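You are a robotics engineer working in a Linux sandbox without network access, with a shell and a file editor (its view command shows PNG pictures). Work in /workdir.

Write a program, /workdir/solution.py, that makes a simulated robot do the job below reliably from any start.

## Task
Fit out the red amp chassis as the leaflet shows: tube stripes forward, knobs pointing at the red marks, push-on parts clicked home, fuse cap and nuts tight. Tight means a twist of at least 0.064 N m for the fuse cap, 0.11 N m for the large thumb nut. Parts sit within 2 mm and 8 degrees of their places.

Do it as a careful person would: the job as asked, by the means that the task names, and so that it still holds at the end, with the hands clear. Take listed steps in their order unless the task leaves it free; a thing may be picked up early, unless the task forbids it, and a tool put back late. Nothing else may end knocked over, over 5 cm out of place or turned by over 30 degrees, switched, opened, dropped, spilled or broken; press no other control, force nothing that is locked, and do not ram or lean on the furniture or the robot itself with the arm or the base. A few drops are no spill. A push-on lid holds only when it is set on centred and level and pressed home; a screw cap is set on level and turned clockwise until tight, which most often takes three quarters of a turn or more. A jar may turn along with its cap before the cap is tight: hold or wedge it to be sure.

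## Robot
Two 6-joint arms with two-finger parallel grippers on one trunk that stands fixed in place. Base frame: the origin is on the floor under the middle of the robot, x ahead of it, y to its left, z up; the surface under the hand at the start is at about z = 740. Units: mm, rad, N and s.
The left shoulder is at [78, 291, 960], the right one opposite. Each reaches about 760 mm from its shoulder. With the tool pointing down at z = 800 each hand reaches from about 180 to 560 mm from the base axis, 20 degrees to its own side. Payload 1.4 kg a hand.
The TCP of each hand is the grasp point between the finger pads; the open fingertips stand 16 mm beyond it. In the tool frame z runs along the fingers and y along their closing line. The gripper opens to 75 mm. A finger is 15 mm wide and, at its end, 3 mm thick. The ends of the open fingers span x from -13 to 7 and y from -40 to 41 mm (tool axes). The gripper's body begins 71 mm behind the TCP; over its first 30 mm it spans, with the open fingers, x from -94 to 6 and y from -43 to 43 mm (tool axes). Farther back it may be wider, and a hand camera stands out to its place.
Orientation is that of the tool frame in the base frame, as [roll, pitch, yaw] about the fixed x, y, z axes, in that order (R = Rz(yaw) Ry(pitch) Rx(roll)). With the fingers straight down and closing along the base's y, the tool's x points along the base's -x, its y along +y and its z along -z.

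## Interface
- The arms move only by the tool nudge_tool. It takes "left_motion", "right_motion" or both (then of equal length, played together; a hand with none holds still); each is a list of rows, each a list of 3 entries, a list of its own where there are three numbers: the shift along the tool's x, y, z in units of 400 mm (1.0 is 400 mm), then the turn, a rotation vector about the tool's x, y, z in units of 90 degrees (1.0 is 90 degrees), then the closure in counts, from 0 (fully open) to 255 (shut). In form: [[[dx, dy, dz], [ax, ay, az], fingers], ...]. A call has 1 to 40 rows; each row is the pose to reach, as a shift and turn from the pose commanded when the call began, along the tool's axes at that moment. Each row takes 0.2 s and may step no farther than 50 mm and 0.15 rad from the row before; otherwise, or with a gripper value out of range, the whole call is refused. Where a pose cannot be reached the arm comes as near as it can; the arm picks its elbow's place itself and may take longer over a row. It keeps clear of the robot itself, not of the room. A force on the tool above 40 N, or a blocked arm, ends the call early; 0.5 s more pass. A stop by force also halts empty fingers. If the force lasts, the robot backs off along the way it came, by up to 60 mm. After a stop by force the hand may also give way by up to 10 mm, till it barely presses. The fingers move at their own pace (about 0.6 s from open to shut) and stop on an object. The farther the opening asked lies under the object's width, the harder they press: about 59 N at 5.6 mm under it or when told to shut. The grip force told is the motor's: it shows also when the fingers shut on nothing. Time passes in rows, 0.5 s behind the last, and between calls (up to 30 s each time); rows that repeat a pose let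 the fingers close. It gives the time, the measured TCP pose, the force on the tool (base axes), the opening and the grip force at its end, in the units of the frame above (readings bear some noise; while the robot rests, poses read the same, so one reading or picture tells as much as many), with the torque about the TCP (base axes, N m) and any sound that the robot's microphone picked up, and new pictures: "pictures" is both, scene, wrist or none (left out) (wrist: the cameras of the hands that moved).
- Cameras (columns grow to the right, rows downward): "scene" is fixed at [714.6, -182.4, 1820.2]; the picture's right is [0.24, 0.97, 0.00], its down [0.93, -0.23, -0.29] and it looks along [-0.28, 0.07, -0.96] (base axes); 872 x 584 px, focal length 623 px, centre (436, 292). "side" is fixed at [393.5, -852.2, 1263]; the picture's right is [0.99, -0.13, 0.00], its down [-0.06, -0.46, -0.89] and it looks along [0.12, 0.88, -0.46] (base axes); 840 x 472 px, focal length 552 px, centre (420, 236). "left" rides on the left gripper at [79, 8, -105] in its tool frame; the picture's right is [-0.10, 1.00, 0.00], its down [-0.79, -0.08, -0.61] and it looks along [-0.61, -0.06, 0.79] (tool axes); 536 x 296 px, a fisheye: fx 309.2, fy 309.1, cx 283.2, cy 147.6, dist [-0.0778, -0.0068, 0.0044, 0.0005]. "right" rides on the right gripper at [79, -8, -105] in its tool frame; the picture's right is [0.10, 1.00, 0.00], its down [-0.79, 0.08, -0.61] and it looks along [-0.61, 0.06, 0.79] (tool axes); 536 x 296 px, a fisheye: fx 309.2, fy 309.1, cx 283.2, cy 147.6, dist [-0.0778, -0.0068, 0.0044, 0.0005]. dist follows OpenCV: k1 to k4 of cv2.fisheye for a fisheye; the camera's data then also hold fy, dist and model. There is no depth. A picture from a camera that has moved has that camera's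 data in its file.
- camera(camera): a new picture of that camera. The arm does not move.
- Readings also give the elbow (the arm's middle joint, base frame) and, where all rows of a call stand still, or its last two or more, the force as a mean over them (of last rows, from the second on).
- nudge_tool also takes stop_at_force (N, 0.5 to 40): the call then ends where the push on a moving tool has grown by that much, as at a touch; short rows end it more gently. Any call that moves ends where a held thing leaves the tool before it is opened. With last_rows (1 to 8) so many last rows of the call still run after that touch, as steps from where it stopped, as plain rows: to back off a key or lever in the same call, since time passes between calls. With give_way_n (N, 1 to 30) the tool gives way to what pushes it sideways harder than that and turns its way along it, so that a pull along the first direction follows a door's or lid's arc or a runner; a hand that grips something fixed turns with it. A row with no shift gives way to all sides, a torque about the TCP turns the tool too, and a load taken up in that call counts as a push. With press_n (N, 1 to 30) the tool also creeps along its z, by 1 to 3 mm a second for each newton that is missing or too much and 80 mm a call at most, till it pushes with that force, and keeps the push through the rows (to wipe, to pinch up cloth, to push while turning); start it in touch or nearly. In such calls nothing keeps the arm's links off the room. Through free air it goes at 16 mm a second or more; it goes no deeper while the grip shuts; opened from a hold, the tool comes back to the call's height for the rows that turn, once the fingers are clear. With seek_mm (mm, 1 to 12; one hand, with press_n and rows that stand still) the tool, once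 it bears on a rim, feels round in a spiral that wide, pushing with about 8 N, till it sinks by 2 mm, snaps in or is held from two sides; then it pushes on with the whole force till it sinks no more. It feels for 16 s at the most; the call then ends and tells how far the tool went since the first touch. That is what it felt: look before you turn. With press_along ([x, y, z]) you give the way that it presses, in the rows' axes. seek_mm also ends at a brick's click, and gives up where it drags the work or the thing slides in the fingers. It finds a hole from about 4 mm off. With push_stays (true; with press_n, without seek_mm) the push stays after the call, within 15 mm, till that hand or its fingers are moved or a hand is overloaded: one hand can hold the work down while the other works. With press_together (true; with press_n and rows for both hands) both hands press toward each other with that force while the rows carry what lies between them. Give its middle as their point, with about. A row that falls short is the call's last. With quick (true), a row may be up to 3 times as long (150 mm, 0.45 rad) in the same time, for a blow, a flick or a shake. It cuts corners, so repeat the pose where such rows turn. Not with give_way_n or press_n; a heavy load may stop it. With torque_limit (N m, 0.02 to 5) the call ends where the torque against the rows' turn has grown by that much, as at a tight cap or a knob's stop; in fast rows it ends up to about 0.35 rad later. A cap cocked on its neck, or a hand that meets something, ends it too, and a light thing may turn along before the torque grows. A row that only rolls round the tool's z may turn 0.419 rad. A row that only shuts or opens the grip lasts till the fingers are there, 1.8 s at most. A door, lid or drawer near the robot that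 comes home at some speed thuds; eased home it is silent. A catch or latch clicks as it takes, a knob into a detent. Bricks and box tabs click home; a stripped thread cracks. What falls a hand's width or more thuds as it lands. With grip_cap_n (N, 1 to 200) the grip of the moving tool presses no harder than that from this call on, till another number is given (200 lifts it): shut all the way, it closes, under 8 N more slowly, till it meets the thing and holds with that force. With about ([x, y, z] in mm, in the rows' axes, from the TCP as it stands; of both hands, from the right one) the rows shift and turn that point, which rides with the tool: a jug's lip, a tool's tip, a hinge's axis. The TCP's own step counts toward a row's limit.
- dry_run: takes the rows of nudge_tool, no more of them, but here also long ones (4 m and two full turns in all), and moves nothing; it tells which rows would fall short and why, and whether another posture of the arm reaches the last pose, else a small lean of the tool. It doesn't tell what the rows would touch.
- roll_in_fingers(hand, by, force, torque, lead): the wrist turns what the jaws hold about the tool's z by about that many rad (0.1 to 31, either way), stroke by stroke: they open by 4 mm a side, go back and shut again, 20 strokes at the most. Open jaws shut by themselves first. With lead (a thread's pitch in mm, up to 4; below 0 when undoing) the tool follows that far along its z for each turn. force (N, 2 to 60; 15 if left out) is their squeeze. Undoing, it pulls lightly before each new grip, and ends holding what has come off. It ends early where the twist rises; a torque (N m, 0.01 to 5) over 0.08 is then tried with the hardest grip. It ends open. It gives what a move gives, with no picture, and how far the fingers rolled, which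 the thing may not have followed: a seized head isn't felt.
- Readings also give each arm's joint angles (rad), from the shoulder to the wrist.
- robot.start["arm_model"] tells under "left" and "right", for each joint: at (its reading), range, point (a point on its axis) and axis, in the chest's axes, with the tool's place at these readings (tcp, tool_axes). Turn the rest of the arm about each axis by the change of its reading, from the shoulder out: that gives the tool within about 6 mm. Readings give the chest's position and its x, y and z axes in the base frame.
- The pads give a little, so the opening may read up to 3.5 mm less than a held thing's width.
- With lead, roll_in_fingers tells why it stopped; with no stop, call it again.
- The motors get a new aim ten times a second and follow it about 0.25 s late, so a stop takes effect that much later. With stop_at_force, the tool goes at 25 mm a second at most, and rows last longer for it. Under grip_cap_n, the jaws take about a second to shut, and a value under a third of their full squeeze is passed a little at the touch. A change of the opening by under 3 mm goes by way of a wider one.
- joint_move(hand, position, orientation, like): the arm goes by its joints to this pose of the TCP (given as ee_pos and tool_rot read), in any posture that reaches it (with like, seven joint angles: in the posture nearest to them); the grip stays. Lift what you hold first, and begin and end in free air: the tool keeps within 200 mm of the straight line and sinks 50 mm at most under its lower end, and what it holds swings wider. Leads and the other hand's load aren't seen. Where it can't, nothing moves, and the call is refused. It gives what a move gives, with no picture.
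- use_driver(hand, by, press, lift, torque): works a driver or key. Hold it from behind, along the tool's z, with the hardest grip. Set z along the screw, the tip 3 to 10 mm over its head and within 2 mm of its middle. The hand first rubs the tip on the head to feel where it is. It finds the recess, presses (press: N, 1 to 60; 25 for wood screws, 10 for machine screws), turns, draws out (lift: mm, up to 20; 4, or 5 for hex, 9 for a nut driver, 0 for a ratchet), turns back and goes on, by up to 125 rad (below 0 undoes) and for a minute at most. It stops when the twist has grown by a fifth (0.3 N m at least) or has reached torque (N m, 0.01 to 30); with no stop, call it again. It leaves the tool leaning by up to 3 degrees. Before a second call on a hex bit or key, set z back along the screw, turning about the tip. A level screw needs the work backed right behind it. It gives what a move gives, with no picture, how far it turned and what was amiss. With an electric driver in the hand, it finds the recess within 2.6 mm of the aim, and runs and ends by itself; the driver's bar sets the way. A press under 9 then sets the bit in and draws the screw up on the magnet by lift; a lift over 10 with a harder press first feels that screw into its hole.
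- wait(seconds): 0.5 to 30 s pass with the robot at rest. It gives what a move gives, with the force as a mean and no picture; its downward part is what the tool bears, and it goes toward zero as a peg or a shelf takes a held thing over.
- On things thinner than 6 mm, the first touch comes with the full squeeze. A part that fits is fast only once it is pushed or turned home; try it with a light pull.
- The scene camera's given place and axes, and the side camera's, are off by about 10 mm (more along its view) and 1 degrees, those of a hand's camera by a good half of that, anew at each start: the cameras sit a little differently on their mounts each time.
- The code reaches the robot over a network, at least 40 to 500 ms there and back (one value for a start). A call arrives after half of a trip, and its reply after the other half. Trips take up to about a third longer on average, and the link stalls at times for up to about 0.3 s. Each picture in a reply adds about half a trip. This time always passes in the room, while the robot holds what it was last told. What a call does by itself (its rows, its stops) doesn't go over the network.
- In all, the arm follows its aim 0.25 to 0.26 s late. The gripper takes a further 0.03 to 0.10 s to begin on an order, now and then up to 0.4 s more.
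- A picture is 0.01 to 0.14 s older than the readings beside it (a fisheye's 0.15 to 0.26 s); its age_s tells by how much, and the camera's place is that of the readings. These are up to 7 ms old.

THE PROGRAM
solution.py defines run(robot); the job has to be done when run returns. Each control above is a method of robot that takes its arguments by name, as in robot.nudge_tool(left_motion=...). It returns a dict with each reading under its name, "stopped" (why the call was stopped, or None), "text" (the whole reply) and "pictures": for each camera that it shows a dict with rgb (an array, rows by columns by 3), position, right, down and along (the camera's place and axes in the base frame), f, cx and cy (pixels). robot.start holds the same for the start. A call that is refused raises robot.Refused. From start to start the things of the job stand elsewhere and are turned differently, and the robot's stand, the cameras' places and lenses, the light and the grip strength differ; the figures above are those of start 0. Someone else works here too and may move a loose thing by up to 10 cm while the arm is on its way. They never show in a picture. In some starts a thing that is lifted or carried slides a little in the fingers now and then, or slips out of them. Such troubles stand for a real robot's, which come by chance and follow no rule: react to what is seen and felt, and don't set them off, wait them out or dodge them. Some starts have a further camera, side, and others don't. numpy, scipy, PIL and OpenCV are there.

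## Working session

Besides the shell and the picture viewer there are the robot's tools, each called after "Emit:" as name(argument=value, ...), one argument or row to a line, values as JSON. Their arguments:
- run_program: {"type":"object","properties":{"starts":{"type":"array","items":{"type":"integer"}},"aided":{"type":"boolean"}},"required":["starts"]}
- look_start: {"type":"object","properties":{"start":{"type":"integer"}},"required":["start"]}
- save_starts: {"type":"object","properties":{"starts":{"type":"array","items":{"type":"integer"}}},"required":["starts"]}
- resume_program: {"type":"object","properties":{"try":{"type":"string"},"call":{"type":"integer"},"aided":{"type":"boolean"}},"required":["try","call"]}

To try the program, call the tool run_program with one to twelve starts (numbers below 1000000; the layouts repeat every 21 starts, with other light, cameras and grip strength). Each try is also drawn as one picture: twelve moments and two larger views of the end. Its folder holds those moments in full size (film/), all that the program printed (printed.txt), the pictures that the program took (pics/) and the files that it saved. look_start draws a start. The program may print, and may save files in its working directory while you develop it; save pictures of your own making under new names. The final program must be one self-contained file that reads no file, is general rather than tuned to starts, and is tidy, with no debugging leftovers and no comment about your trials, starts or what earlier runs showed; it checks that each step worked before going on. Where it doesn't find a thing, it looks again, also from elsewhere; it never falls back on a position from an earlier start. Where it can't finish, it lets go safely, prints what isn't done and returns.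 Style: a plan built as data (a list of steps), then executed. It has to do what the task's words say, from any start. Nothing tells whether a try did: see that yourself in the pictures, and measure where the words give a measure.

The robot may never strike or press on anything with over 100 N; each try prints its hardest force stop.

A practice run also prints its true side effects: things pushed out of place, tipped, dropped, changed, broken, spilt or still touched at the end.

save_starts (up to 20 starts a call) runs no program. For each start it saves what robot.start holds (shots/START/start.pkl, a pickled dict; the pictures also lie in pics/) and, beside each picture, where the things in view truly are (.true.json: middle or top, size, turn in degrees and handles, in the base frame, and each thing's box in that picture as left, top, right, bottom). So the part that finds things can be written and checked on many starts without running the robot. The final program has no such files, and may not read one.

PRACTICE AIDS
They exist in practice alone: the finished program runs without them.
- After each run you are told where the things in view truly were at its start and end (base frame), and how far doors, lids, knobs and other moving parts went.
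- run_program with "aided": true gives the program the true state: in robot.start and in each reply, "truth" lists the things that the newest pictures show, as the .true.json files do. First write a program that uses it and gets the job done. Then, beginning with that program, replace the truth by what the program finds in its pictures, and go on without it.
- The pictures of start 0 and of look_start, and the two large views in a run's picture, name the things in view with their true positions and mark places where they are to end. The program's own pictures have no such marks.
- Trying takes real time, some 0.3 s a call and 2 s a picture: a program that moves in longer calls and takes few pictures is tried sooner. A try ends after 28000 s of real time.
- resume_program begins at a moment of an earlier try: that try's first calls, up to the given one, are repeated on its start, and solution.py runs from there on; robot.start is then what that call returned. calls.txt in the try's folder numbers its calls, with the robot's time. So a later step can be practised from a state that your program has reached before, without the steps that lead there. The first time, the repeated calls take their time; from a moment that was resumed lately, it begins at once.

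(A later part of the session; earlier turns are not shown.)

```bash
cd /workdir; cat src/p4_world.py; sed -n 1,286p src/p3_shapes.py | sed -n 130,286p
```

```text
# ---------------------------------------------------------------- the world and its free room

PAD = np.array([(6, 16), (-7, 16), (-38, -28), (-75, -47), (-94, -53), (-94, -71), (6, -71)], np.float32)
CAMERA = {hand: framed([[-.0975 * side, -.787, -.6092], [.9952, -.0771 * side, -.0597 * side], [0, -.6121, .7908]],
                       (79.2, 7.74 * side, -105.2)) for hand, side in SIDE.items()}


def finger_thickness(z):
    return np.interp(z, (-49.4, -11, 16), (23.5, 7.7, 2.9))


def hand_balls(inner, outer):
    """Balls (x, y, z, radius) round a hand whose fingers move between two openings; the radii hold a margin."""
    rim = []
    for start, end in zip(PAD, np.roll(PAD, -1, 0)):
        step = 6 if min(start[1], end[1]) > -30 else 13
        rim += list(np.linspace(start, end, int(length(end - start) / step) + 1, endpoint=False))
    rim += [(6, 10), (6, 4), (6, -8), (-5, 0), (-15, -15), (-10, -32), (-25, -45), (-50, -55)]
    balls = [(x, side * y, z, .6 + (16 - z) / 30) for x, z in rim for side in (1, -1)
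             for y in (inner / 2, outer / 2 + finger_thickness(z))]
    balls += [(x, y, -86, 20) for x in np.linspace(-80, -8, 4) for y in np.linspace(-30, 30, 3)]
    balls += [(x, 0, -114, 12) for x in (10, 30, 50)]
    return np.array(balls + [(83, 0, -108, 25), (-44, 0, -120, 36), (-44, 0, -175, 60)])


def part_balls(kind, held):
    """Balls that fill a part held at a pose in the tool's frame."""
    balls = []
    for x, y, z, half_x, half_y, radius, half_z in kind.solids:
        size = min(half_x + radius, half_y + radius, max(half_z, 4))
        spans = [max(half - size, 0) for half in (half_x + radius, half_y + radius, half_z)]
        steps = [np.linspace(-span, span, int(np.ceil(span / max(size, 6))) + 1) for span in spans]
        balls += [(*centre, size) for centre in carry(held, grid(*steps) + (x, y, z))]
    return np.array(balls)


class Solids:
    """The solids of some bodies, to measure distances to."""

    def __init__(self, bodies):
        tables = [np.reshape(body.shape.solids, (-1, 7)) for body in bodies]
        self.frames = np.concatenate([shift(*-table[:, :3].T) @ inverse(body.pose)
                                      for body, table in zip(bodies, tables)]).astype(np.float32)
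        self.sizes = np.concatenate(tables)[:, 3:].astype(np.float32)

    def gaps(self, points, which):
        """The distances of points (n x 3, or such a set for each) from some of the solids."""
        frames, (half_x, half_y, radius, half_z) = self.frames[which], self.sizes[which].T[..., None]
        x, y, z = np.moveaxis(np.abs(frames[:, :3, :3] @ np.swapaxes(np.float32(points), -1, -2) + frames[:, :3, 3:]), 1, 0)
        x, y, z = x - half_x, y - half_y, z - half_z
        flat = np.sqrt(np.maximum(x, 0) ** 2 + np.maximum(y, 0) ** 2) + np.minimum(np.maximum(x, y), 0) - radius
        return np.sqrt(np.maximum(flat, 0) ** 2 + np.maximum(z, 0) ** 2) + np.minimum(np.maximum(flat, z), 0)

    def distance(self, points):
        return self.gaps(points, slice(None)).min(0)

    def block(self, points, eye):
        """Which points have a solid between them and the eye."""
        starts = carry(self.frames, points + 3 * unit(eye - points))
        ways = carry(self.frames, [eye]) - starts + 1e-6
        halves = np.c_[self.sizes[:, :2] + self.sizes[:, 2:3], self.sizes[:, 3]][:, None] - .7
        enter = np.maximum(((-starts - np.sign(ways) * halves) / ways).max(-1), 0)
        leave = np.minimum(((-starts + np.sign(ways) * halves) / ways).min(-1), 1)
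        solid, point = np.nonzero(enter < leave)
        start, way = starts[solid, point, :2], ways[solid, point, :2]
        nearest = np.clip(-(start * way).sum(-1) / (way * way).sum(-1), enter[solid, point], leave[solid, point])
        radius = self.sizes[solid, 2]
        blocked = np.zeros(len(points), bool)
        blocked[point[(radius == 0) | (length(start + nearest[:, None] * way) < radius - .7)]] = True
        return blocked

    def clearance(self, poses, balls, enough=25):
        """For each pose, the least gap between the balls and the solids, up to enough."""
        least = np.full(len(poses), enough, np.float32)
        cells = np.unique(np.floor(balls[:, :3] / 45), axis=0, return_inverse=True)[1].ravel()
        groups = sorted((np.float32(balls[cells == cell]) for cell in range(cells.max() + 1)), key=len)
        for batch in np.array_split(np.arange(len(poses)), len(poses) // 600 + 1):
            for group in groups:
                batch = batch[least[batch] > -10]
                if not len(batch):
                    break
                middle, frames = group[:, :3].mean(0), np.float32(poses[batch])
                extent = (length(group[:, :3] - middle) + group[:, 3]).max()
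                centres = carry(frames, [middle])[:, 0]
                hub = centres.mean(0)
                about_here = np.flatnonzero(self.gaps([hub], slice(None))[:, 0] < length(centres - hub).max() + extent + enough)
                solid, pose = np.nonzero(self.gaps(centres, about_here) < extent + least[batch])
                gaps = self.gaps(np.float32(carry(frames, group[:, :3]))[pose], about_here[solid]) - group[:, 3]
                np.minimum.at(least, batch[pose], gaps.min(1))
        return least


@dataclass(eq=False)
class Part(Body):
    score: float = 0
    fitted: object = None                           # the step of the plan that it fulfils
    latched: bool = False
    missed: list = field(default_factory=list)      # the poses of the tool at which a grasp failed
    odds: np.ndarray = None                         # for each variant of its pose, as logarithms; the first is the best

    def __post_init__(self):
        self.odds = np.zeros(len(self.shape.variants))
        self.odds[0] = 3 * (self.shape.hole and self.pose[Z, Z] > .99)

    @property
    def chances(self):
        chances = np.exp(self.odds - self.odds.max())
        return chances / chances.sum()

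    def within(self, degrees):
        """The chance that its stripe or its closed end is this near to where it is thought to be."""
        return self.chances[self.shape.variants[:, X, X] > np.cos(degrees * DEG)].sum()

    @property
    def known(self):
        return self.within(22) > .85

    def weigh(self, evidence):
        """Add to the odds and take on the best variant."""
        self.odds = self.odds + evidence
        best = sum(gaussian_filter(self.chances, width, mode="wrap") for width in (.8, 12)).argmax()
        self.pose, self.odds = self.pose @ self.shape.variants[best], np.roll(self.odds, -best)

    def doubt(self, degrees):
        """Allow for its having rolled a little."""
        chances = gaussian_filter(self.chances, degrees / 3, mode="wrap") if self.shape.stripe else self.chances
        self.odds = np.log(chances + .01 / len(chances))

    def succeed(self, former):
        """Take over what was known of the same part, unless it has moved."""
        poses = self.pose @ self.shape.variants
        nearest = poses[(poses[:, :3, :3] * former.pose[:3, :3]).sum((1, 2)).argmax()]
        if length(self.middle - former.middle) < 12 and nearest[:3, Z] @ former.pose[:3, Z] > .9:
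            self.pose, self.odds, self.missed = nearest, former.odds, former.missed

    @property
    def middle(self):
        return carry(self.pose, [self.shape.middle])[0]

    def shunned(self, grasps):
        """An extra cost for grasps like those that failed."""
        poses = self.pose @ grasps
        return sum(8 * np.exp(-length((poses - pose)[..., :3, :] @ (30, 30, 30, 1)) / 15) for pose in self.missed)


class World:
    """What is known of the bench."""

    def __init__(self):
        self.base = np.eye(4)
        self.board = Body(board_shape(), np.eye(4), spread(1e-3, 1e-2))
        self.chassis = Body(chassis_shape(), np.eye(4), spread((1e-3, 1e-3, 5), (30, 30, 1e-2)))
        trunk = [box(-80, 166, -432, 432, 800, 863)] + [post(*place[:2], 62, 860, 1200) for place in SHOULDER.values()]
        self.trunk = Body(Fixture(np.zeros((0, 13)), trunk), np.eye(4), np.eye(6))
        floor = [box(-210, 110, -360, 360, TABLE - 20, BOARD), box(TABLE_EDGE, 500, -800, 800, TABLE - 40, TABLE)]
        self.floor = Body(Fixture(np.zeros((0, 13)), floor), np.eye(4), np.eye(6))
        self.easel = Body(easel_shape(), shift(150), spread((1e-3, 1e-3, 2), (8, 8, 1e-2)))
        self.others = [Body(self.easel.shape, shift(150, y), None) for y in (-130, 130)]
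        self.parts = []

    def solids(self, but=()):
        bodies = [self.floor, self.board, self.chassis, self.trunk, *self.others, *self.parts]
        return Solids([body for body in bodies if body not in but])

    def loosen(self, points):
        """Take the clicked-in part that is nearest to some points to have come loose."""
        latched = [part for part in self.parts if part.latched]
        if latched:
            part = min(latched, key=lambda part: Solids([part]).distance(points).min())
            part.latched, part.fitted = False, None

    def hidden(self, points, eye, body):
        """Which points of a body have something else between them and the eye."""
        unseen = [self.trunk, *self.others] + [body] * isinstance(body, Part)
        return self.solids(but=unseen).block(points, eye)


def on_board(points, margin=0):
    return (np.abs(points[..., X] + 50) < 160 - margin) & (np.abs(points[..., Y]) < 360 - margin)


def floor_under(points):
    """The height of the board or, beside it and on its very edge, of the table."""
    return np.where(on_board(points, 3), BOARD, TABLE)


def upright(pose):
    return pose[..., Z, Z] > np.cos(4 * DEG)


def in_holder(kind, poses):
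    places, reach, _ = kind.holders
    return upright(poses) & (length(poses[..., None, :2, 3] - places).min(-1) < reach)


def put_down(kind, poses):
    """The poses, raised or lowered till the part touches the board, the table or its holder."""
    hull = carry(poses, kind.hull)
    return shift(z=(floor_under(hull) - hull[..., Z]).max(-1) + kind.holders[2] * in_holder(kind, poses)) @ poses


def tilt_of(pose):
    return np.arccos(np.clip(pose[..., Z, Z], -1, 1))


def levelled(kind, pose):
    """A round part that lies nearly as it would on a flat floor, and has one under it, is taken to lie just so."""
    off = kind.tilts[:2][-1] * DEG - tilt_of(pose)
    if kind.block or abs(off) > 7 * DEG:
        return pose
    swing = twist(np.r_[off * unit(np.cross((0, 0, 1), pose[:3, Z])), 0, 0, 0])
    flat = put_down(kind, about(shift(*carry(pose, [kind.middle])[0]), swing) @ pose)
    belly = carry(flat, kind.hull[length(kind.hull[:, :2]) > .8 * kind.radius])
    return flat if np.ptp(floor_under(belly)) == 0 else pose
    tilts: tuple              # the tilts at which it comes to rest; the second is the one to lay it down at
    depths: tuple             # how far beyond the TCP it may be held
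    asides: tuple = (0,)      # how far from its axis it may be held
    block: tuple = None       # corners (anticlockwise), bottom, top, material
    lines: tuple = ()         # marks on the block's top: start, end, width, colour
    holes: tuple = ()         # in the block's top: y, radius
    stripe: tuple = None      # between which heights it runs, and at which radius
    rolls: dict = field(default_factory=dict)    # at which spins it rests at a tilt, if that matters
    holders: tuple = ([(9e3, 0)], 0, 0)    # their places, within which distance they hold it, how high over the board
    toppled: float = .95      # how much evidence for any pose but the upright one counts
    squeeze: float = 45
    least: float = 8          # the score under which a find is not believed
    hole: float = 0           # the radius of the hole that tells its closed end from its open one

    def __post_init__(self):
        self.levels, self.radii = np.array([entry[:2] for entry in self.profile], float).T
        self.height, self.radius = self.levels[-1], self.radii.max()
        self.middle = np.array([0, 0, self.height / 2])
        self.keyed = bool(self.stripe or self.block)
        self.variants = turn(Z, np.arange(0, 360, 3 if self.stripe else 360) * DEG)
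        if self.hole:
            self.variants = about(shift(*self.middle), turn(Y, (0, np.pi)))
        self.bore = np.interp(np.arange(-1, self.height + 1, .5) + .25, self.levels, self.radii, 0, 0).astype(np.float32)
        step = max(self.height / 24, 2)
        self.solids, wall, fixed = [], [], []
        for (z0, r0, material), (z1, r1, _) in zip(self.profile, self.profile[1:]):
            span = np.hypot(z1 - z0, r1 - r0)
            if z1 > z0 and r0 + r1:
                self.solids.append(post(0, 0, max(r0, r1), z0, z1))
                count = int(span / step) + 1
                wall += [(z0 + t * (z1 - z0), r0 + t * (r1 - r0), (z1 - z0) / span, (r0 - r1) / span, span / count)
                         for t in (np.arange(count) + .5) / count if material != "pins"]
            if material in MATERIALS:
                count = int(span / step / 2) + 1
                for k, t in enumerate((np.arange(count) + .5) / count):
                    z, r = z0 + t * (z1 - z0), r0 + t * (r1 - r0)
                    out = spokes(int(np.pi * r / step) + 1, k)
                    fixed.append(patches(r * out + (0, 0, z), (out * (z1 - z0) + (0, 0, r0 - r1)) / span,
                                         2 * np.pi * r * span / count / len(out), material))
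        for z, r in self.rims:
            rim = circle((0, 0, z), r, count=max(int(2 * np.pi * r / step), 10))
            fixed.append(np.c_[rim[:, :6], np.tile((2 * np.pi * r / len(rim), EDGE), (len(rim), 1))])
        self.wall = np.array(wall, np.float32).reshape(-1, 5)
        self.shoulders = np.zeros((0, 14), np.float32)
        for (z0, r0, _), (z, r, _), (z1, r1, _) in zip(self.profile, self.profile[1:], self.profile[2:]):
            if z0 < z < z1 and r0 > r > r1:
                rim = circle((0, 0, z), r, count=max(int(2 * np.pi * r / step), 10))
                normals = [-rim[:, INWARD] * rise + (0, 0, fall) for rise, fall in ((z - z0, r0 - r), (z1 - z, r - r1))]
                rim = np.column_stack([rim[:, :6], np.tile((2 * np.pi * r / len(rim), EDGE), (len(rim), 1)), *normals])
                self.shoulders = np.vstack([self.shoulders, rim]).astype(np.float32)
        rings = {*zip(self.levels, self.radii), *map(tuple, self.wall[::2, :2])}
        self.hull = np.vstack([r * spokes(12 if r else 1) + (0, 0, z) for z, r in rings])
        self.marks = np.zeros((0, 13))
        self.fixed = np.vstack(fixed + (self.add_block() if self.block else [])).astype(np.float32)
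        self.extent = np.ptp(self.hull, axis=0).max()
        self.materials = np.intersect1d(self.fixed[:, 7], range(len(MATERIALS))).astype(int)

    def add_block(self):
        corners, bottom, top, material = self.block
        ring = np.array(corners + corners[:1], float)
        step = max(np.ptp(ring, axis=0).max() / 40, 2.5)
        self.faces = unit(np.diff(ring, axis=0)[:, ::-1] * (1, -1))
        self.faces = np.c_[self.faces, (self.faces * ring[1:]).sum(1)].astype(np.float32)
        self.solids.append(box(ring[:, X].min(), ring[:, X].max(), ring[:, Y].min(), ring[:, Y].max(), bottom, top))
        rings = [np.c_[ring, np.full(len(ring), z)] for z in (bottom, top)]
        self.hull = np.vstack([self.hull, *rings])
        features = [creases(line, step) for line in [*rings, *zip(rings[0][1:], rings[1][1:])]]
        for face, start, end in zip(self.faces, ring, ring[1:]):
            middles = straight((*start, (bottom + top) / 2), (*end, (bottom + top) / 2), 0, step=2 * step)[:, POINT]
            area = length(end - start) * (top - bottom) / len(middles)
            features += [patches(middles, (*face[:2], 0), area, material)] if material else []
        marks = [circle((0, y, top), radius, "black", "white", 8) for y, radius in self.holes]
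        if self.holes:
            face = grid(np.linspace(-20, 20, 5), np.linspace(-110, 110, 23), [top])
            face = face[(np.abs(face[:, X]) > 17) | ((np.abs(face[:, Y]) > 85) & (face[:, X] != 0))]
            features += [patches(face[k::2], (0, 0, 1), 70, shine) for k, shine in enumerate(("white", "silver"))]
        for start, end, width, colour in self.lines:
            start, end = np.array((*start, top)), np.array((*end, top))
            marks.append(straight(start, end, np.cross((0, 0, 1), unit(end - start)), colour,
                                  "black" if colour == "white" else "white", 1.5 * step, width))
            features += [] if self.holes else [patches(straight(start, end, 0, step=2)[:, POINT], (0, 0, 1), 8, "line")]
        self.marks = np.vstack([self.marks, *marks])
        return features

    def contains(self, x, y, z):
        """Which points lie clearly inside."""
        inside = np.hypot(x, y) < self.bore[np.clip(2 * z + 2, 0, len(self.bore) - 1).astype(int)] - .6
        if self.block:
            within = (z > self.block[1] + .3) & (z < self.block[2] - .3)
            for face in self.faces:
                within &= x * face[0] + y * face[1] < face[2] - .4
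            inside |= within
        return inside

    def features(self, eyes):
        """What each eye sees of it: places, directions, sizes across the line of sight, materials."""
        eyes = eyes.astype(np.float32)[:, None]
        z, r, out, up, span = np.tile(self.wall, (2, 1)).T
        grazing = (r - up * (eyes[..., Z] - z) / out) / (length(eyes[..., :2]) + 1e-3)
        sides = np.repeat(np.float32([1, -1]), len(self.wall))
        angle = np.arctan2(eyes[..., Y], eyes[..., X]) + sides * np.arccos(np.clip(grazing, -1, 1))
        cos, sin = np.cos(angle), np.sin(angle)
        contour = np.stack(np.broadcast_arrays(r * cos, r * sin, z, -up * cos, -up * sin, out, span * (np.abs(grazing) < 1),
                                               np.float32(EDGE)), -1)
        shoulders, views = np.tile(self.shoulders[:, :8], (len(eyes), 1, 1)), eyes - self.shoulders[:, POINT]
        shoulders[..., 6] *= (views * self.shoulders[:, 8:11]).sum(-1) * (views * self.shoulders[:, 11:]).sum(-1) < 0
        features = np.concatenate([contour, shoulders, np.broadcast_to(self.fixed, (len(eyes),) + self.fixed.shape)], 1)
        points, directions, materials = features[..., :3], features[..., 3:6], features[0, :, 7].astype(int)
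        views = unit(eyes - points)
        facing = np.einsum("...k,...k", views, directions)
        sizes = features[..., 6] * np.where(materials == EDGE, np.sqrt(np.maximum(1 - facing ** 2, 0)), np.maximum(facing - .15, 0))
        for distance in (2.5, 7, 14, 25):
            sizes *= ~self.contains(*np.moveaxis(points + distance * views, -1, 0))
        return points, directions, sizes, materials

    def outline(self, eye):
        points, directions, sizes, materials = self.features(eye[None])
        chosen = (materials == EDGE) & (sizes[0] > .7)
        points, tangents = points[0, chosen], directions[0, chosen]
        samples = edges(points, tangents, unit(np.cross(tangents, eye - points)))
        return np.vstack([samples, self.marks]) if eye[Z] > self.height + 10 else samples


OCTAL_PINS = [(0, 0, "pins"), (0, 9.5, "pins")]
PREAMP = Kind("preamp tube", [(0, 0, "pins"), (0, 6, "pins"), (7, 6, "glass"), (7, 9.5, "glass"), (9, 10.5, "glass"),
                              (44, 10.5, None), (49, 8.5, None), (53, 3, "pins"), (56, 0, None)],
              [(7.5, 10), (43, 10.5)], [Grip((12, 44), 21)], (0, 90, 72), (2, 9), stripe=(14, 40, 10.6), holders=(SMALL_RINGS, 7, 3.2), least=6)
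POWER = Kind("power tube", OCTAL_PINS + [(14.5, 9.5, "black"), (14.5, 16, "black"), (35, 16, None), (35, 14.3, "glass"), (72, 14.3, None),
                                         (79, 12, None), (84, 6, None), (85, 0, None)],
             [(14.5, 16), (35, 15.5), (71, 14.3)], [Grip((37, 72), 28.6)], (0, 92, 74, 102), (-4, 5), stripe=(16, 33, 16.2), holders=(BIG_RINGS, 8, 2.4), least=13)
RECTIFIER = Kind("rectifier", OCTAL_PINS + [(14.5, 9.5, "brown"), (14.5, 16, "brown"), (35.5, 16, None), (35.5, 14.3, "glass"), (50, 17.3, "glass"),
                                            (61, 19.3, "glass"), (68, 19.5, "glass"), (77, 17.5, "glass"), (88, 12.8, None),
                                            (97, 12.8, None), (103, 8, None), (105, 0, None)],
                 [(14.5, 16), (35.5, 15.5)], [Grip((56, 74), 38.5)], (0, 87, 77, 100), (-8, 3), stripe=(16, 34, 16.2), holders=(BIG_RINGS, 8, 2.4), least=15)
SHIELD = Kind("shield", [(0, 0, None), (0, 13.5, "silver"), (66, 13.5, None), (66, 0, None)],
              [(0, 13.3), (66, 13.2), (66, 6)], [Grip((24, 66), 27)], (0, 90), (-2, 7), least=9, hole=6)
KNOB = Kind("knob", [(0, 0, "black"), (0, 10.5, "black"), (9, 10.5, "black"), (10.5, 7, None), (10.5, 0, None), (20, 0, None)],
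            [(0, 10.5)], [Grip((3, 10), 21, (345, 0, 15, 165, 180, 195), (0, 50)), Grip((11, 20), 30, (75, 90, 105, 255, 270, 285), (0, 50)),
                          Grip((0, 14), 30, None, (60, 180))], (0, 110, 29, 180), (7, 10, 13),
            block=([(-13, -5.5), (2, -5.5), (17, -1.3), (17, 1.3), (2, 5.5), (-13, 5.5)], 11, 20, "black"),
            lines=[((0, 0), (16, 0), 1.8, "white")], rolls={110: (-71, 71), 90: (-52, 52, -125, 125), 74: (180,), 29: (0,)}, toppled=.85)
FUSE = Kind("fuse", [(0, 0, None), (0, 3.1, None), (6.5, 3.1, "white"), (25.5, 3.1, None), (32, 3.1, None), (32, 0, None)],
            [(0, 3.1), (32, 3.1)], [Grip((20, 32), 6.2)], (0, 90), (8, 11, 14), holders=([FUSE_STAND], 6, 0), least=2)
JEWEL = Kind("jewel", [(0, 0, "chrome"), (0, 3.5, "chrome"), (7, 3.5, "chrome"), (7, 8.5, "chrome"), (14, 8.5, None), (14, 7, "green"),
                       (17.5, 4.8, "green"), (19, 0, None)],
             [(0, 3.5), (7, 8.5), (14, 8.5), (14, 7)], [Grip((7, 14), 17, None, (0, 180)), Grip((10, 14), 17, None, (0, 180))], (0, 90, 49, 137, 180), (8, 11, 13), holders=([JEWEL_RING], 6, 0), toppled=.85, least=5)
CAP = Kind("fuse cap", [(0, 0, "black"), (0, 9.3, "black"), (23, 9.3, None), (23, 0, None)],
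           [(0, 9.3), (23, 9.2)], [Grip((6, 23), 18.6)], (0, 90), (4, 9), toppled=.7)
NUT = Kind("thumb nut", [(0, 0, "brass"), (0, 5.5, "brass"), (4, 5.5, "brass"), (4, 10, "brass"), (11, 10, "brass"),
                         (11, 3, None), (11, 0, None)],
           [(4, 10), (11, 9.8), (11, 2.5)], [Grip((4, 11), 20, None, (0, 180))], (0, 90, 35, 180), (10, 11, 12), holders=(NUT_PINS, 6, 0), toppled=.65)
GUARD = Kind("guard", [(0, 0, None), (11, 0, None)], [], [Grip((0, 11), 48, (90, 270))], (0,), (8, 11), (-85, -40, 0, 40, 85),
             block=([(-24, -114), (24, -114), (24, 114), (-24, 114)], 0, 11, None), holes=[(-101, 3), (101, 3)],
             lines=[((-15, y), (15, y), 3.6, "black") for y in range(-77, 78, 11)], holders=([(-167, 0)], 45, 12), squeeze=60, least=18)
BALL = [(35 - 25.5 * np.cos(angle), 25.5 * np.sin(angle), "moss") for angle in np.arange(60, 181, 20) * DEG]
DISH = Kind("dish", [(0, 0, None), (22, 0, None)] + BALL, [], [], (0,), (),
            block=([(-32, -32), (32, -32), (32, 32), (-32, 32)], 0, 23, None))
```

```bash
cd /workdir; cat dev/xb.py; cat dev/s1.py; cat dev/x12.py; grep -h -o "row[s]* [0-9][^.;]*[.;]" runs/020_start25*/moves.txt | sed 's/[0-9][0-9.]*/N/g' | sort | uniq -c | sort -rn | head; ls runs/020_start252
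```

```text
# ---- logging harness (practice only)
import os, pickle, time, sys, traceback, fcntl
np.set_printoptions(suppress=True, precision=1, linewidth=200)
NAMES={'small pre':PREAMP,'black power':POWER,'brown rect':RECTIFIER,'tube shield':SHIELD,'pointer':KNOB,'ceramic':FUSE,'green pilot':JEWEL,'fuse cap':CAP,'large thumb':NUT,'tube guard':GUARD}
def kind_of(name): return next((v for k,v in NAMES.items() if name.startswith(k)),None)
def startno(): return int(re.search(r'start(\d+)',os.getcwd()).group(1))
def tpose(t,c):
    k=kind_of(t['name']); return shift(*(np.array(t['centre'])-c))@turn(Z,(t['yaw']+90)*DEG)@turn(Y,t['tilt']*DEG*(t['tilt']>4))@shift(z=-k.height/2)
ROBOT=None; CAP_S=3600
class Overtime(BaseException): pass
def stack():
    f=sys._getframe(2); names=[]
    while f:
        n=f.f_code.co_name
        if n in('run','_run'): break
        if n not in('wrapper','call','<lambda>','<listcomp>','<genexpr>','send','take','picture'): names.append(n)
        f=f.f_back
    return names[::-1]
def note(*a):
    R=ROBOT; R.trace.write('%4d %4.0fs '%(R.n,R.last['time_s'])+' '.join(('%.2f'%x if isinstance(x,(float,np.floating)) else str(x)) for x in a)+'\n'); R.trace.flush()
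class Logged:
    """robot wrapper that keeps every picture with the readings and the truth"""
    def __init__(s,robot):
        global ROBOT; ROBOT=s
        s.r=robot; s.start=robot.start; s.Refused=robot.Refused; s.last=robot.start; s.truth=robot.start.get('truth') or []; s.n=0; s.entry=None; s.count=0
        g=[t for t in s.truth if t['name']=='tube guard']; s.c=np.r_[g[0]['centre'][:2],0]+(167,0,0) if g else np.zeros(3)
        s.trace=open('trace.txt','w'); s.file=open('log.pkl','wb'); s.calls=open('moves.txt','w')
    def __getattr__(s,name):
        def call(**k):
            if s.last['time_s']>CAP_S: raise Overtime()
            r=getattr(s.r,name)(**k); s.n+=1
            if name=='camera':
                s.flush(); s.truth=r.get('truth') or []; s.count+=1
                s.entry=dict(i=s.count-1,cam=k['camera'],tag='/'.join(stack()),pic=dict(r['pictures'][k['camera']]),n=s.n,c=s.c,read={a:b for a,b in s.last.items() if a not in('pictures','text','truth','arm_model')},truth=s.truth)
            elif name!='dry_run':
                s.last=r; h='left' if 'left_motion' in k or k.get('hand')=='left' else 'right'; heard=re.findall(r'heard:[^\n]*',r['text'])
                s.calls.write('%d %.0f %s %s rows%d pos%s F%s T%s open%.1f grip%.0f %s %s\n'%(s.n,r['time_s'],h[0],'/'.join(stack()[-3:]),len(k.get(h+'_motion',[])),r[h+'_ee_pos'],r[h+'_ft_force'],r[h+'_wrist_torque'],r[h+'_opening'],r[h+'_finger_force'],heard or '',r['stopped'] or '')); s.calls.flush()
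                if heard or r['stopped']: note('   !!','/'.join(stack()[-3:]),heard,r['stopped'] or '')
            return r
        return call
    def flush(s):
        if s.entry: pickle.dump(s.entry,s.file); s.file.flush(); s.entry=None
def told(pose,kind):
    m=carry(pose,[kind.middle])[0]; return '%s%s t%.0f y%.0f'%(kind.name,m,np.arccos(np.clip(pose[Z,Z],-1,1))/DEG,heading(pose,X if abs(pose[Z,Z])>.9 else Z)/DEG)
def versus(part):
    R=ROBOT; T=[t for t in R.truth if kind_of(t['name']) is part.shape]; s=told(part.pose,part.shape)+(' p%.2f/%.2f'%(part.within(22),part.within(5)) if len(part.odds)>1 else '')
    if not T: return s
    t=min(T,key=lambda t:length(np.array(t['centre'])-R.c-part.middle))
    return s+' | true-est %s t%.0f y%.0f'%(np.array(t['centre'])-R.c-part.middle,t['tilt'],wrapped((t['yaw']+90)*DEG)/DEG)
def after(owner,name):
    def deco(f):
        old=getattr(owner,name) if owner else globals()[name]
        def wrapper(*a,**k):
            r=old(*a,**k)
            try: f(r,*a,**k)
            except Exception: note('LOGGER',traceback.format_exc())
            return r
        setattr(owner,name,wrapper) if owner else globals().__setitem__(name,wrapper)
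    return deco
@after(Lookout,'look')
def _(p,s,arm):
    w=s.world; p.i=ROBOT.entry['i']; ROBOT.entry.update(M=p.pose,cov=p.cov,guess=p.guess,covered=np.packbits(p.covered),mount=arm.mount,held=arm.held,holding=arm.part and w.parts.index(arm.part),chassis=w.chassis.pose,easel=w.easel.pose,base=w.base,errors=arm.errors,
        parts=[(b.shape.name,b.pose,bool(b.fitted)) for b in w.parts]); d=untwist(inverse(p.guess)@p.pose); shifted=(arm.pose()-getattr(arm,'was',arm.pose()))[:3,3]
    note('  pic',p.i,arm.hand,'/'.join(ROBOT.entry['tag'].split('/')[-3:-1]),'moved %.1fdeg %.1fmm'%(length(d[:3])/DEG,length(d[3:])),'hand',shifted,'chassis',w.chassis.pose[:2,3],'%.1f'%(heading(w.chassis.pose)/DEG))
_picture=Arm.picture
def picture(arm): arm.was=arm.pose(); return _picture(arm)
Arm.picture=picture
@after(Lookout,'overview')
def _(p,s,*a,**k): ROBOT.entry.update(M=p.pose,cov=p.cov,chassis=s.world.chassis.pose); note('  pic',ROBOT.entry['i'],'overview')
@after(Lookout,'sort_out')
def _(r,s,*a): note('sorted; missing',[k.name for k in s.missing()],'; '.join('%s %.0f'%(told(p.pose,p.shape),p.score) for p in s.world.parts if not p.fitted))
@after(Lookout,'inspect')
def _(r,s,part,*a): note('inspected',told(part.pose,part.shape),'->',r and versus(r)+' score %.0f'%r.score)
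@after(None,'best_near')
def _(r,scans,kind,pose,cov): d=untwist(inverse(pose)@r[0]); note('    near',stack()[-2],kind.name,'score %.1f'%r[1],d[:3]/DEG,d[3:])
@after(None,'refine')
def _(r,part,*a): note('    refined',stack()[-2],versus(part))
def shown(m,arm): 
    return '%s cost %.1f final %s width %.0f'%(m.arm.hand,m.cost,m.final,m.width)+(' tool pitch %.0f'%(np.arccos(-(m.target@m.grasp)[Z,Z])/DEG)+' to '+str(m.target[:3,3])+' t%.0f'%(np.arccos(np.clip(m.target[Z,Z],-1,1))/DEG) if m.target is not None else ' FETCH')
@after(Planner,'plan_pick')
def _(m,s,part,goal): note('plan pick',shown(m,None),'grasp at',m.grasp[:3,3],'pick pitch %.0f'%(np.arccos(-(part.pose@m.grasp)[Z,Z])/DEG))
@after(Planner,'plan_carry')
def _(m,s,*a): note('plan carry',shown(m,None))
@after(Fitter,'hover')
def _(r,s,arm,*a): note('   held',versus(arm.part),'open %.1f'%arm.opening)
@after(Arm,'shut')
def _(r,arm,f): stack()[-1]=='screw' or note('   shut %.0f N open %.1f'%(f,arm.opening))
@after(Arm,'settle')
def _(r,arm,pose=None,*a,**k): pose=arm.pose_at(arm.aim) if pose is None else pose; d=untwist(inverse(arm.pose())@pose); note('   settled',stack()[-1],'%.1fdeg'%(length(d[:3])/DEG),(pose-arm.pose())[:3,3])
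@after(Fitter,'height')
def _(r,s,arm,step): note('   height',stack()[-1],float(r),'xy',(arm.pose()@arm.held-s.seat(step))[:2,3],'aim',(arm.pose_at(arm.aim)@arm.held-s.seat(step))[:3,3])
@after(Arm,'slide')
def _(r,arm,*a,**k): note('   slid',stack()[-1],(arm.pose_at(arm.aim)-arm.pose())[:3,3])
@after(Arm,'press')
def _(r,arm,rows,point,force):
    d=untwist(inverse(arm.pose())@arm.pose_at(arm.aim)); R=arm.reading
    note('   press',force,'origin',(arm.pose()@arm.held)[:3,3] if arm.part and len(rows)<3 else '','z %.1f'%arm.pose()[Z,3],'lag %.1f'%((arm.pose()[:3,:3]@d[:3])[Z]/DEG),'T %.3f'%R[arm.hand+'_wrist_torque'][Z],'open %.1f grip %.0f'%(arm.opening,R[arm.hand+'_finger_force']),'rows',len(rows))
def locked(f):
    def wrapper(*a,**k):
        with open('/tmp/heavy%d.lock'%(startno()%2),'w') as lock:
            fcntl.flock(lock,fcntl.LOCK_EX); return f(*a,**k)
    return wrapper
Lookout.sort_out=locked(Lookout.sort_out)
_print=print
def print(*a): note('##',*a); _print(*a) if not str(a[0]).startswith('fitted') else None
def report(t0):
    import resource; ROBOT.flush(); _print('cpu %.0f s, %d pictures, %d calls, %.0f s, %d MB'%(time.process_time()-t0,ROBOT.count,ROBOT.n,ROBOT.last['time_s'],resource.getrusage(0).ru_maxrss/1000))
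_run=run
def run(robot):
    t0=time.process_time()
    try: _run(Logged(robot))
    except Overtime: _print('OVERTIME')
    finally: report(t0)
SUBSETS={147:[13,14],148:[13,15],151:[10,11,12],152:[10,11,12],155:[4,5,6],156:[0,1,2,3],157:[0,1,2,3],159:[0,1,2,3],160:[7,8,9],161:[4,5,9]}
# subsets of the plan, going on after failures
def run(robot):
    t0=time.process_time(); R=Logged(robot); F=Fitter(R,PLAN); F.plan=[PLAN[k] for k in SUBSETS.get(startno(),range(len(PLAN)))]; failed=[]
    try:
        F.begin()
        for _ in range(2*len(F.plan)):
          for step in F.undone()[:1]:
            note('==== step',PLAN.index(step),step.name)
            try: F.fit(step); note('fitted')
            except Exception as e:
                print('FAILED',step.name,repr(e)); note(traceback.format_exc()); F.plan.remove(step); failed.append(step)
                try: F.finish()
                except Exception: note(traceback.format_exc())
        F.finish(); F.overview()
    except (Exception,Overtime) as e: print('ENDED',repr(e)); note(traceback.format_exc())
    finally: _print('not done',[PLAN.index(s) for s in failed+F.undone()]); report(t0)
SUBSETS={}
     28 row N (right hand): the torque grew by the amount asked;
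     10 row N (left hand): the torque grew by the amount asked;
      6 row N (right hand): the held thing left the tool;
      4 row N (left hand): the held thing left the tool;
calls.txt
film
film.png
log.pkl
moves.txt
pics
printed.txt
solution.py
trace.txt
```

```bash
cd /workdir; grep -H "left the tool" runs/020_start*/moves.txt | cut -c1-260; grep -rh "out of reach" runs/02[123]_*/*.txt | cut -c1-400 | head -5; cat /tmp/b2.out | tail -30
```

```text
runs/020_start253/moves.txt:956 2316 r fit/screw rows25 pos[413.1, -48.7, 954.2] F[-0.4, -0.8, 0.1] T[0.01, -0.03, -0.01] open0.4 grip46  stopped in row 22 (right hand): the held thing left the tool; the commanded pose is now the measured one
runs/020_start253/moves.txt:1050 2594 r fit/screw rows25 pos[414.7, -249.4, 946.2] F[-0.5, -1.4, 0.1] T[0.07, -0.03, -0.04] open0.0 grip45  stopped in row 18 (right hand): the held thing left the tool; the commanded pose is now the measured one
runs/020_start255/moves.txt:884 2181 l fit/screw rows25 pos[400.5, 99.6, 938.9] F[4.4, -0.5, 0.4] T[0.05, 0.02, -0.01] open0.0 grip42  stopped in row 23 (left hand): the held thing left the tool; the commanded pose is now the measured one
runs/020_start255/moves.txt:976 2454 r fit/screw rows25 pos[377.4, -132.2, 948.3] F[0.6, -0.3, 0.9] T[-0.01, 0.07, -0.02] open0.0 grip8  stopped in row 18 (right hand): the held thing left the tool; the commanded pose is now the measured one
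runs/020_start256/moves.txt:1086 2757 l fit/screw rows25 pos[404.6, 85.2, 948.3] F[-0.1, -0.1, -1.0] T[-0.03, 0.02, -0.06] open0.2 grip45  stopped in row 20 (left hand): the held thing left the tool; the commanded pose is now the measured one
runs/020_start256/moves.txt:1176 3023 r fit/screw rows25 pos[412.2, -103.1, 947.5] F[-4.9, -3.1, -1.5] T[0.06, -0.04, -0.08] open0.0 grip44  stopped in row 15 (right hand): the held thing left the tool; the commanded pose is now the measured one
runs/020_start257/moves.txt:1623 3571 l fit/screw rows25 pos[393.9, 115.7, 949.3] F[0.0, 0.4, -0.1] T[0.03, 0.05, -0.07] open0.1 grip10  stopped in row 18 (left hand): the held thing left the tool; the commanded pose is now the measured one
runs/020_start257/moves.txt:1631 3590 l fit/screw rows25 pos[391.5, 85.3, 945.3] F[-0.6, -0.4, 0.0] T[-0.03, 0.03, -0.02] open0.0 grip42  stopped in row 25 (left hand): the held thing left the tool; the commanded pose is now the measured one
runs/020_start258/moves.txt:802 2078 r fit/screw rows22 pos[445.2, -1.6, 957.2] F[1.8, 2.2, 0.9] T[-0.01, -0.01, -0.07] open0.0 grip43  stopped in row 17 (right hand): the held thing left the tool; the commanded pose is now the measured one
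runs/020_start258/moves.txt:831 2147 r hover/go/follow rows14 pos[373.3, -218.5, 962.7] F[2.1, 0.4, 0.7] T[0.01, -0.02, 0.02] open0.0 grip43 ['heard: thud'] stopped in row 12 (right hand): the held thing left the tool; the commanded pose is now the measured on
to t 31.1 aim [  0.  20.  80.  60.   0. 125.] is [  0.   19.9  79.9  60.   -0.  119. ] F [1.8, 0.0, 0.6] T [-0.06, 0.01, 0.0] ['right hand out of reach, approached as far as the arm can: row 21 (row 21: joint 6 at its end (1 is at the shoulder); short by 3.0 mm and 0.07 rad)', "right joints allow a turn about the tool's z of: [0.0, -4.189]"]
to t 47.5 aim [-47.  45. 157. -81. -41. -20.] is [-46.3  44.  156.7 -79.4 -40.5 -19.6] F [0.7, 0.1, 1.7] T [0.05, 0.0, -0.03] ["right hand out of reach, approached as far as the arm can: row 4 (row 4: the arm would meet the robot's body; short by 5.0 mm and 0.0 rad)", "right joints allow a turn about the tool's z of: [0.349, 0.0]"]
```

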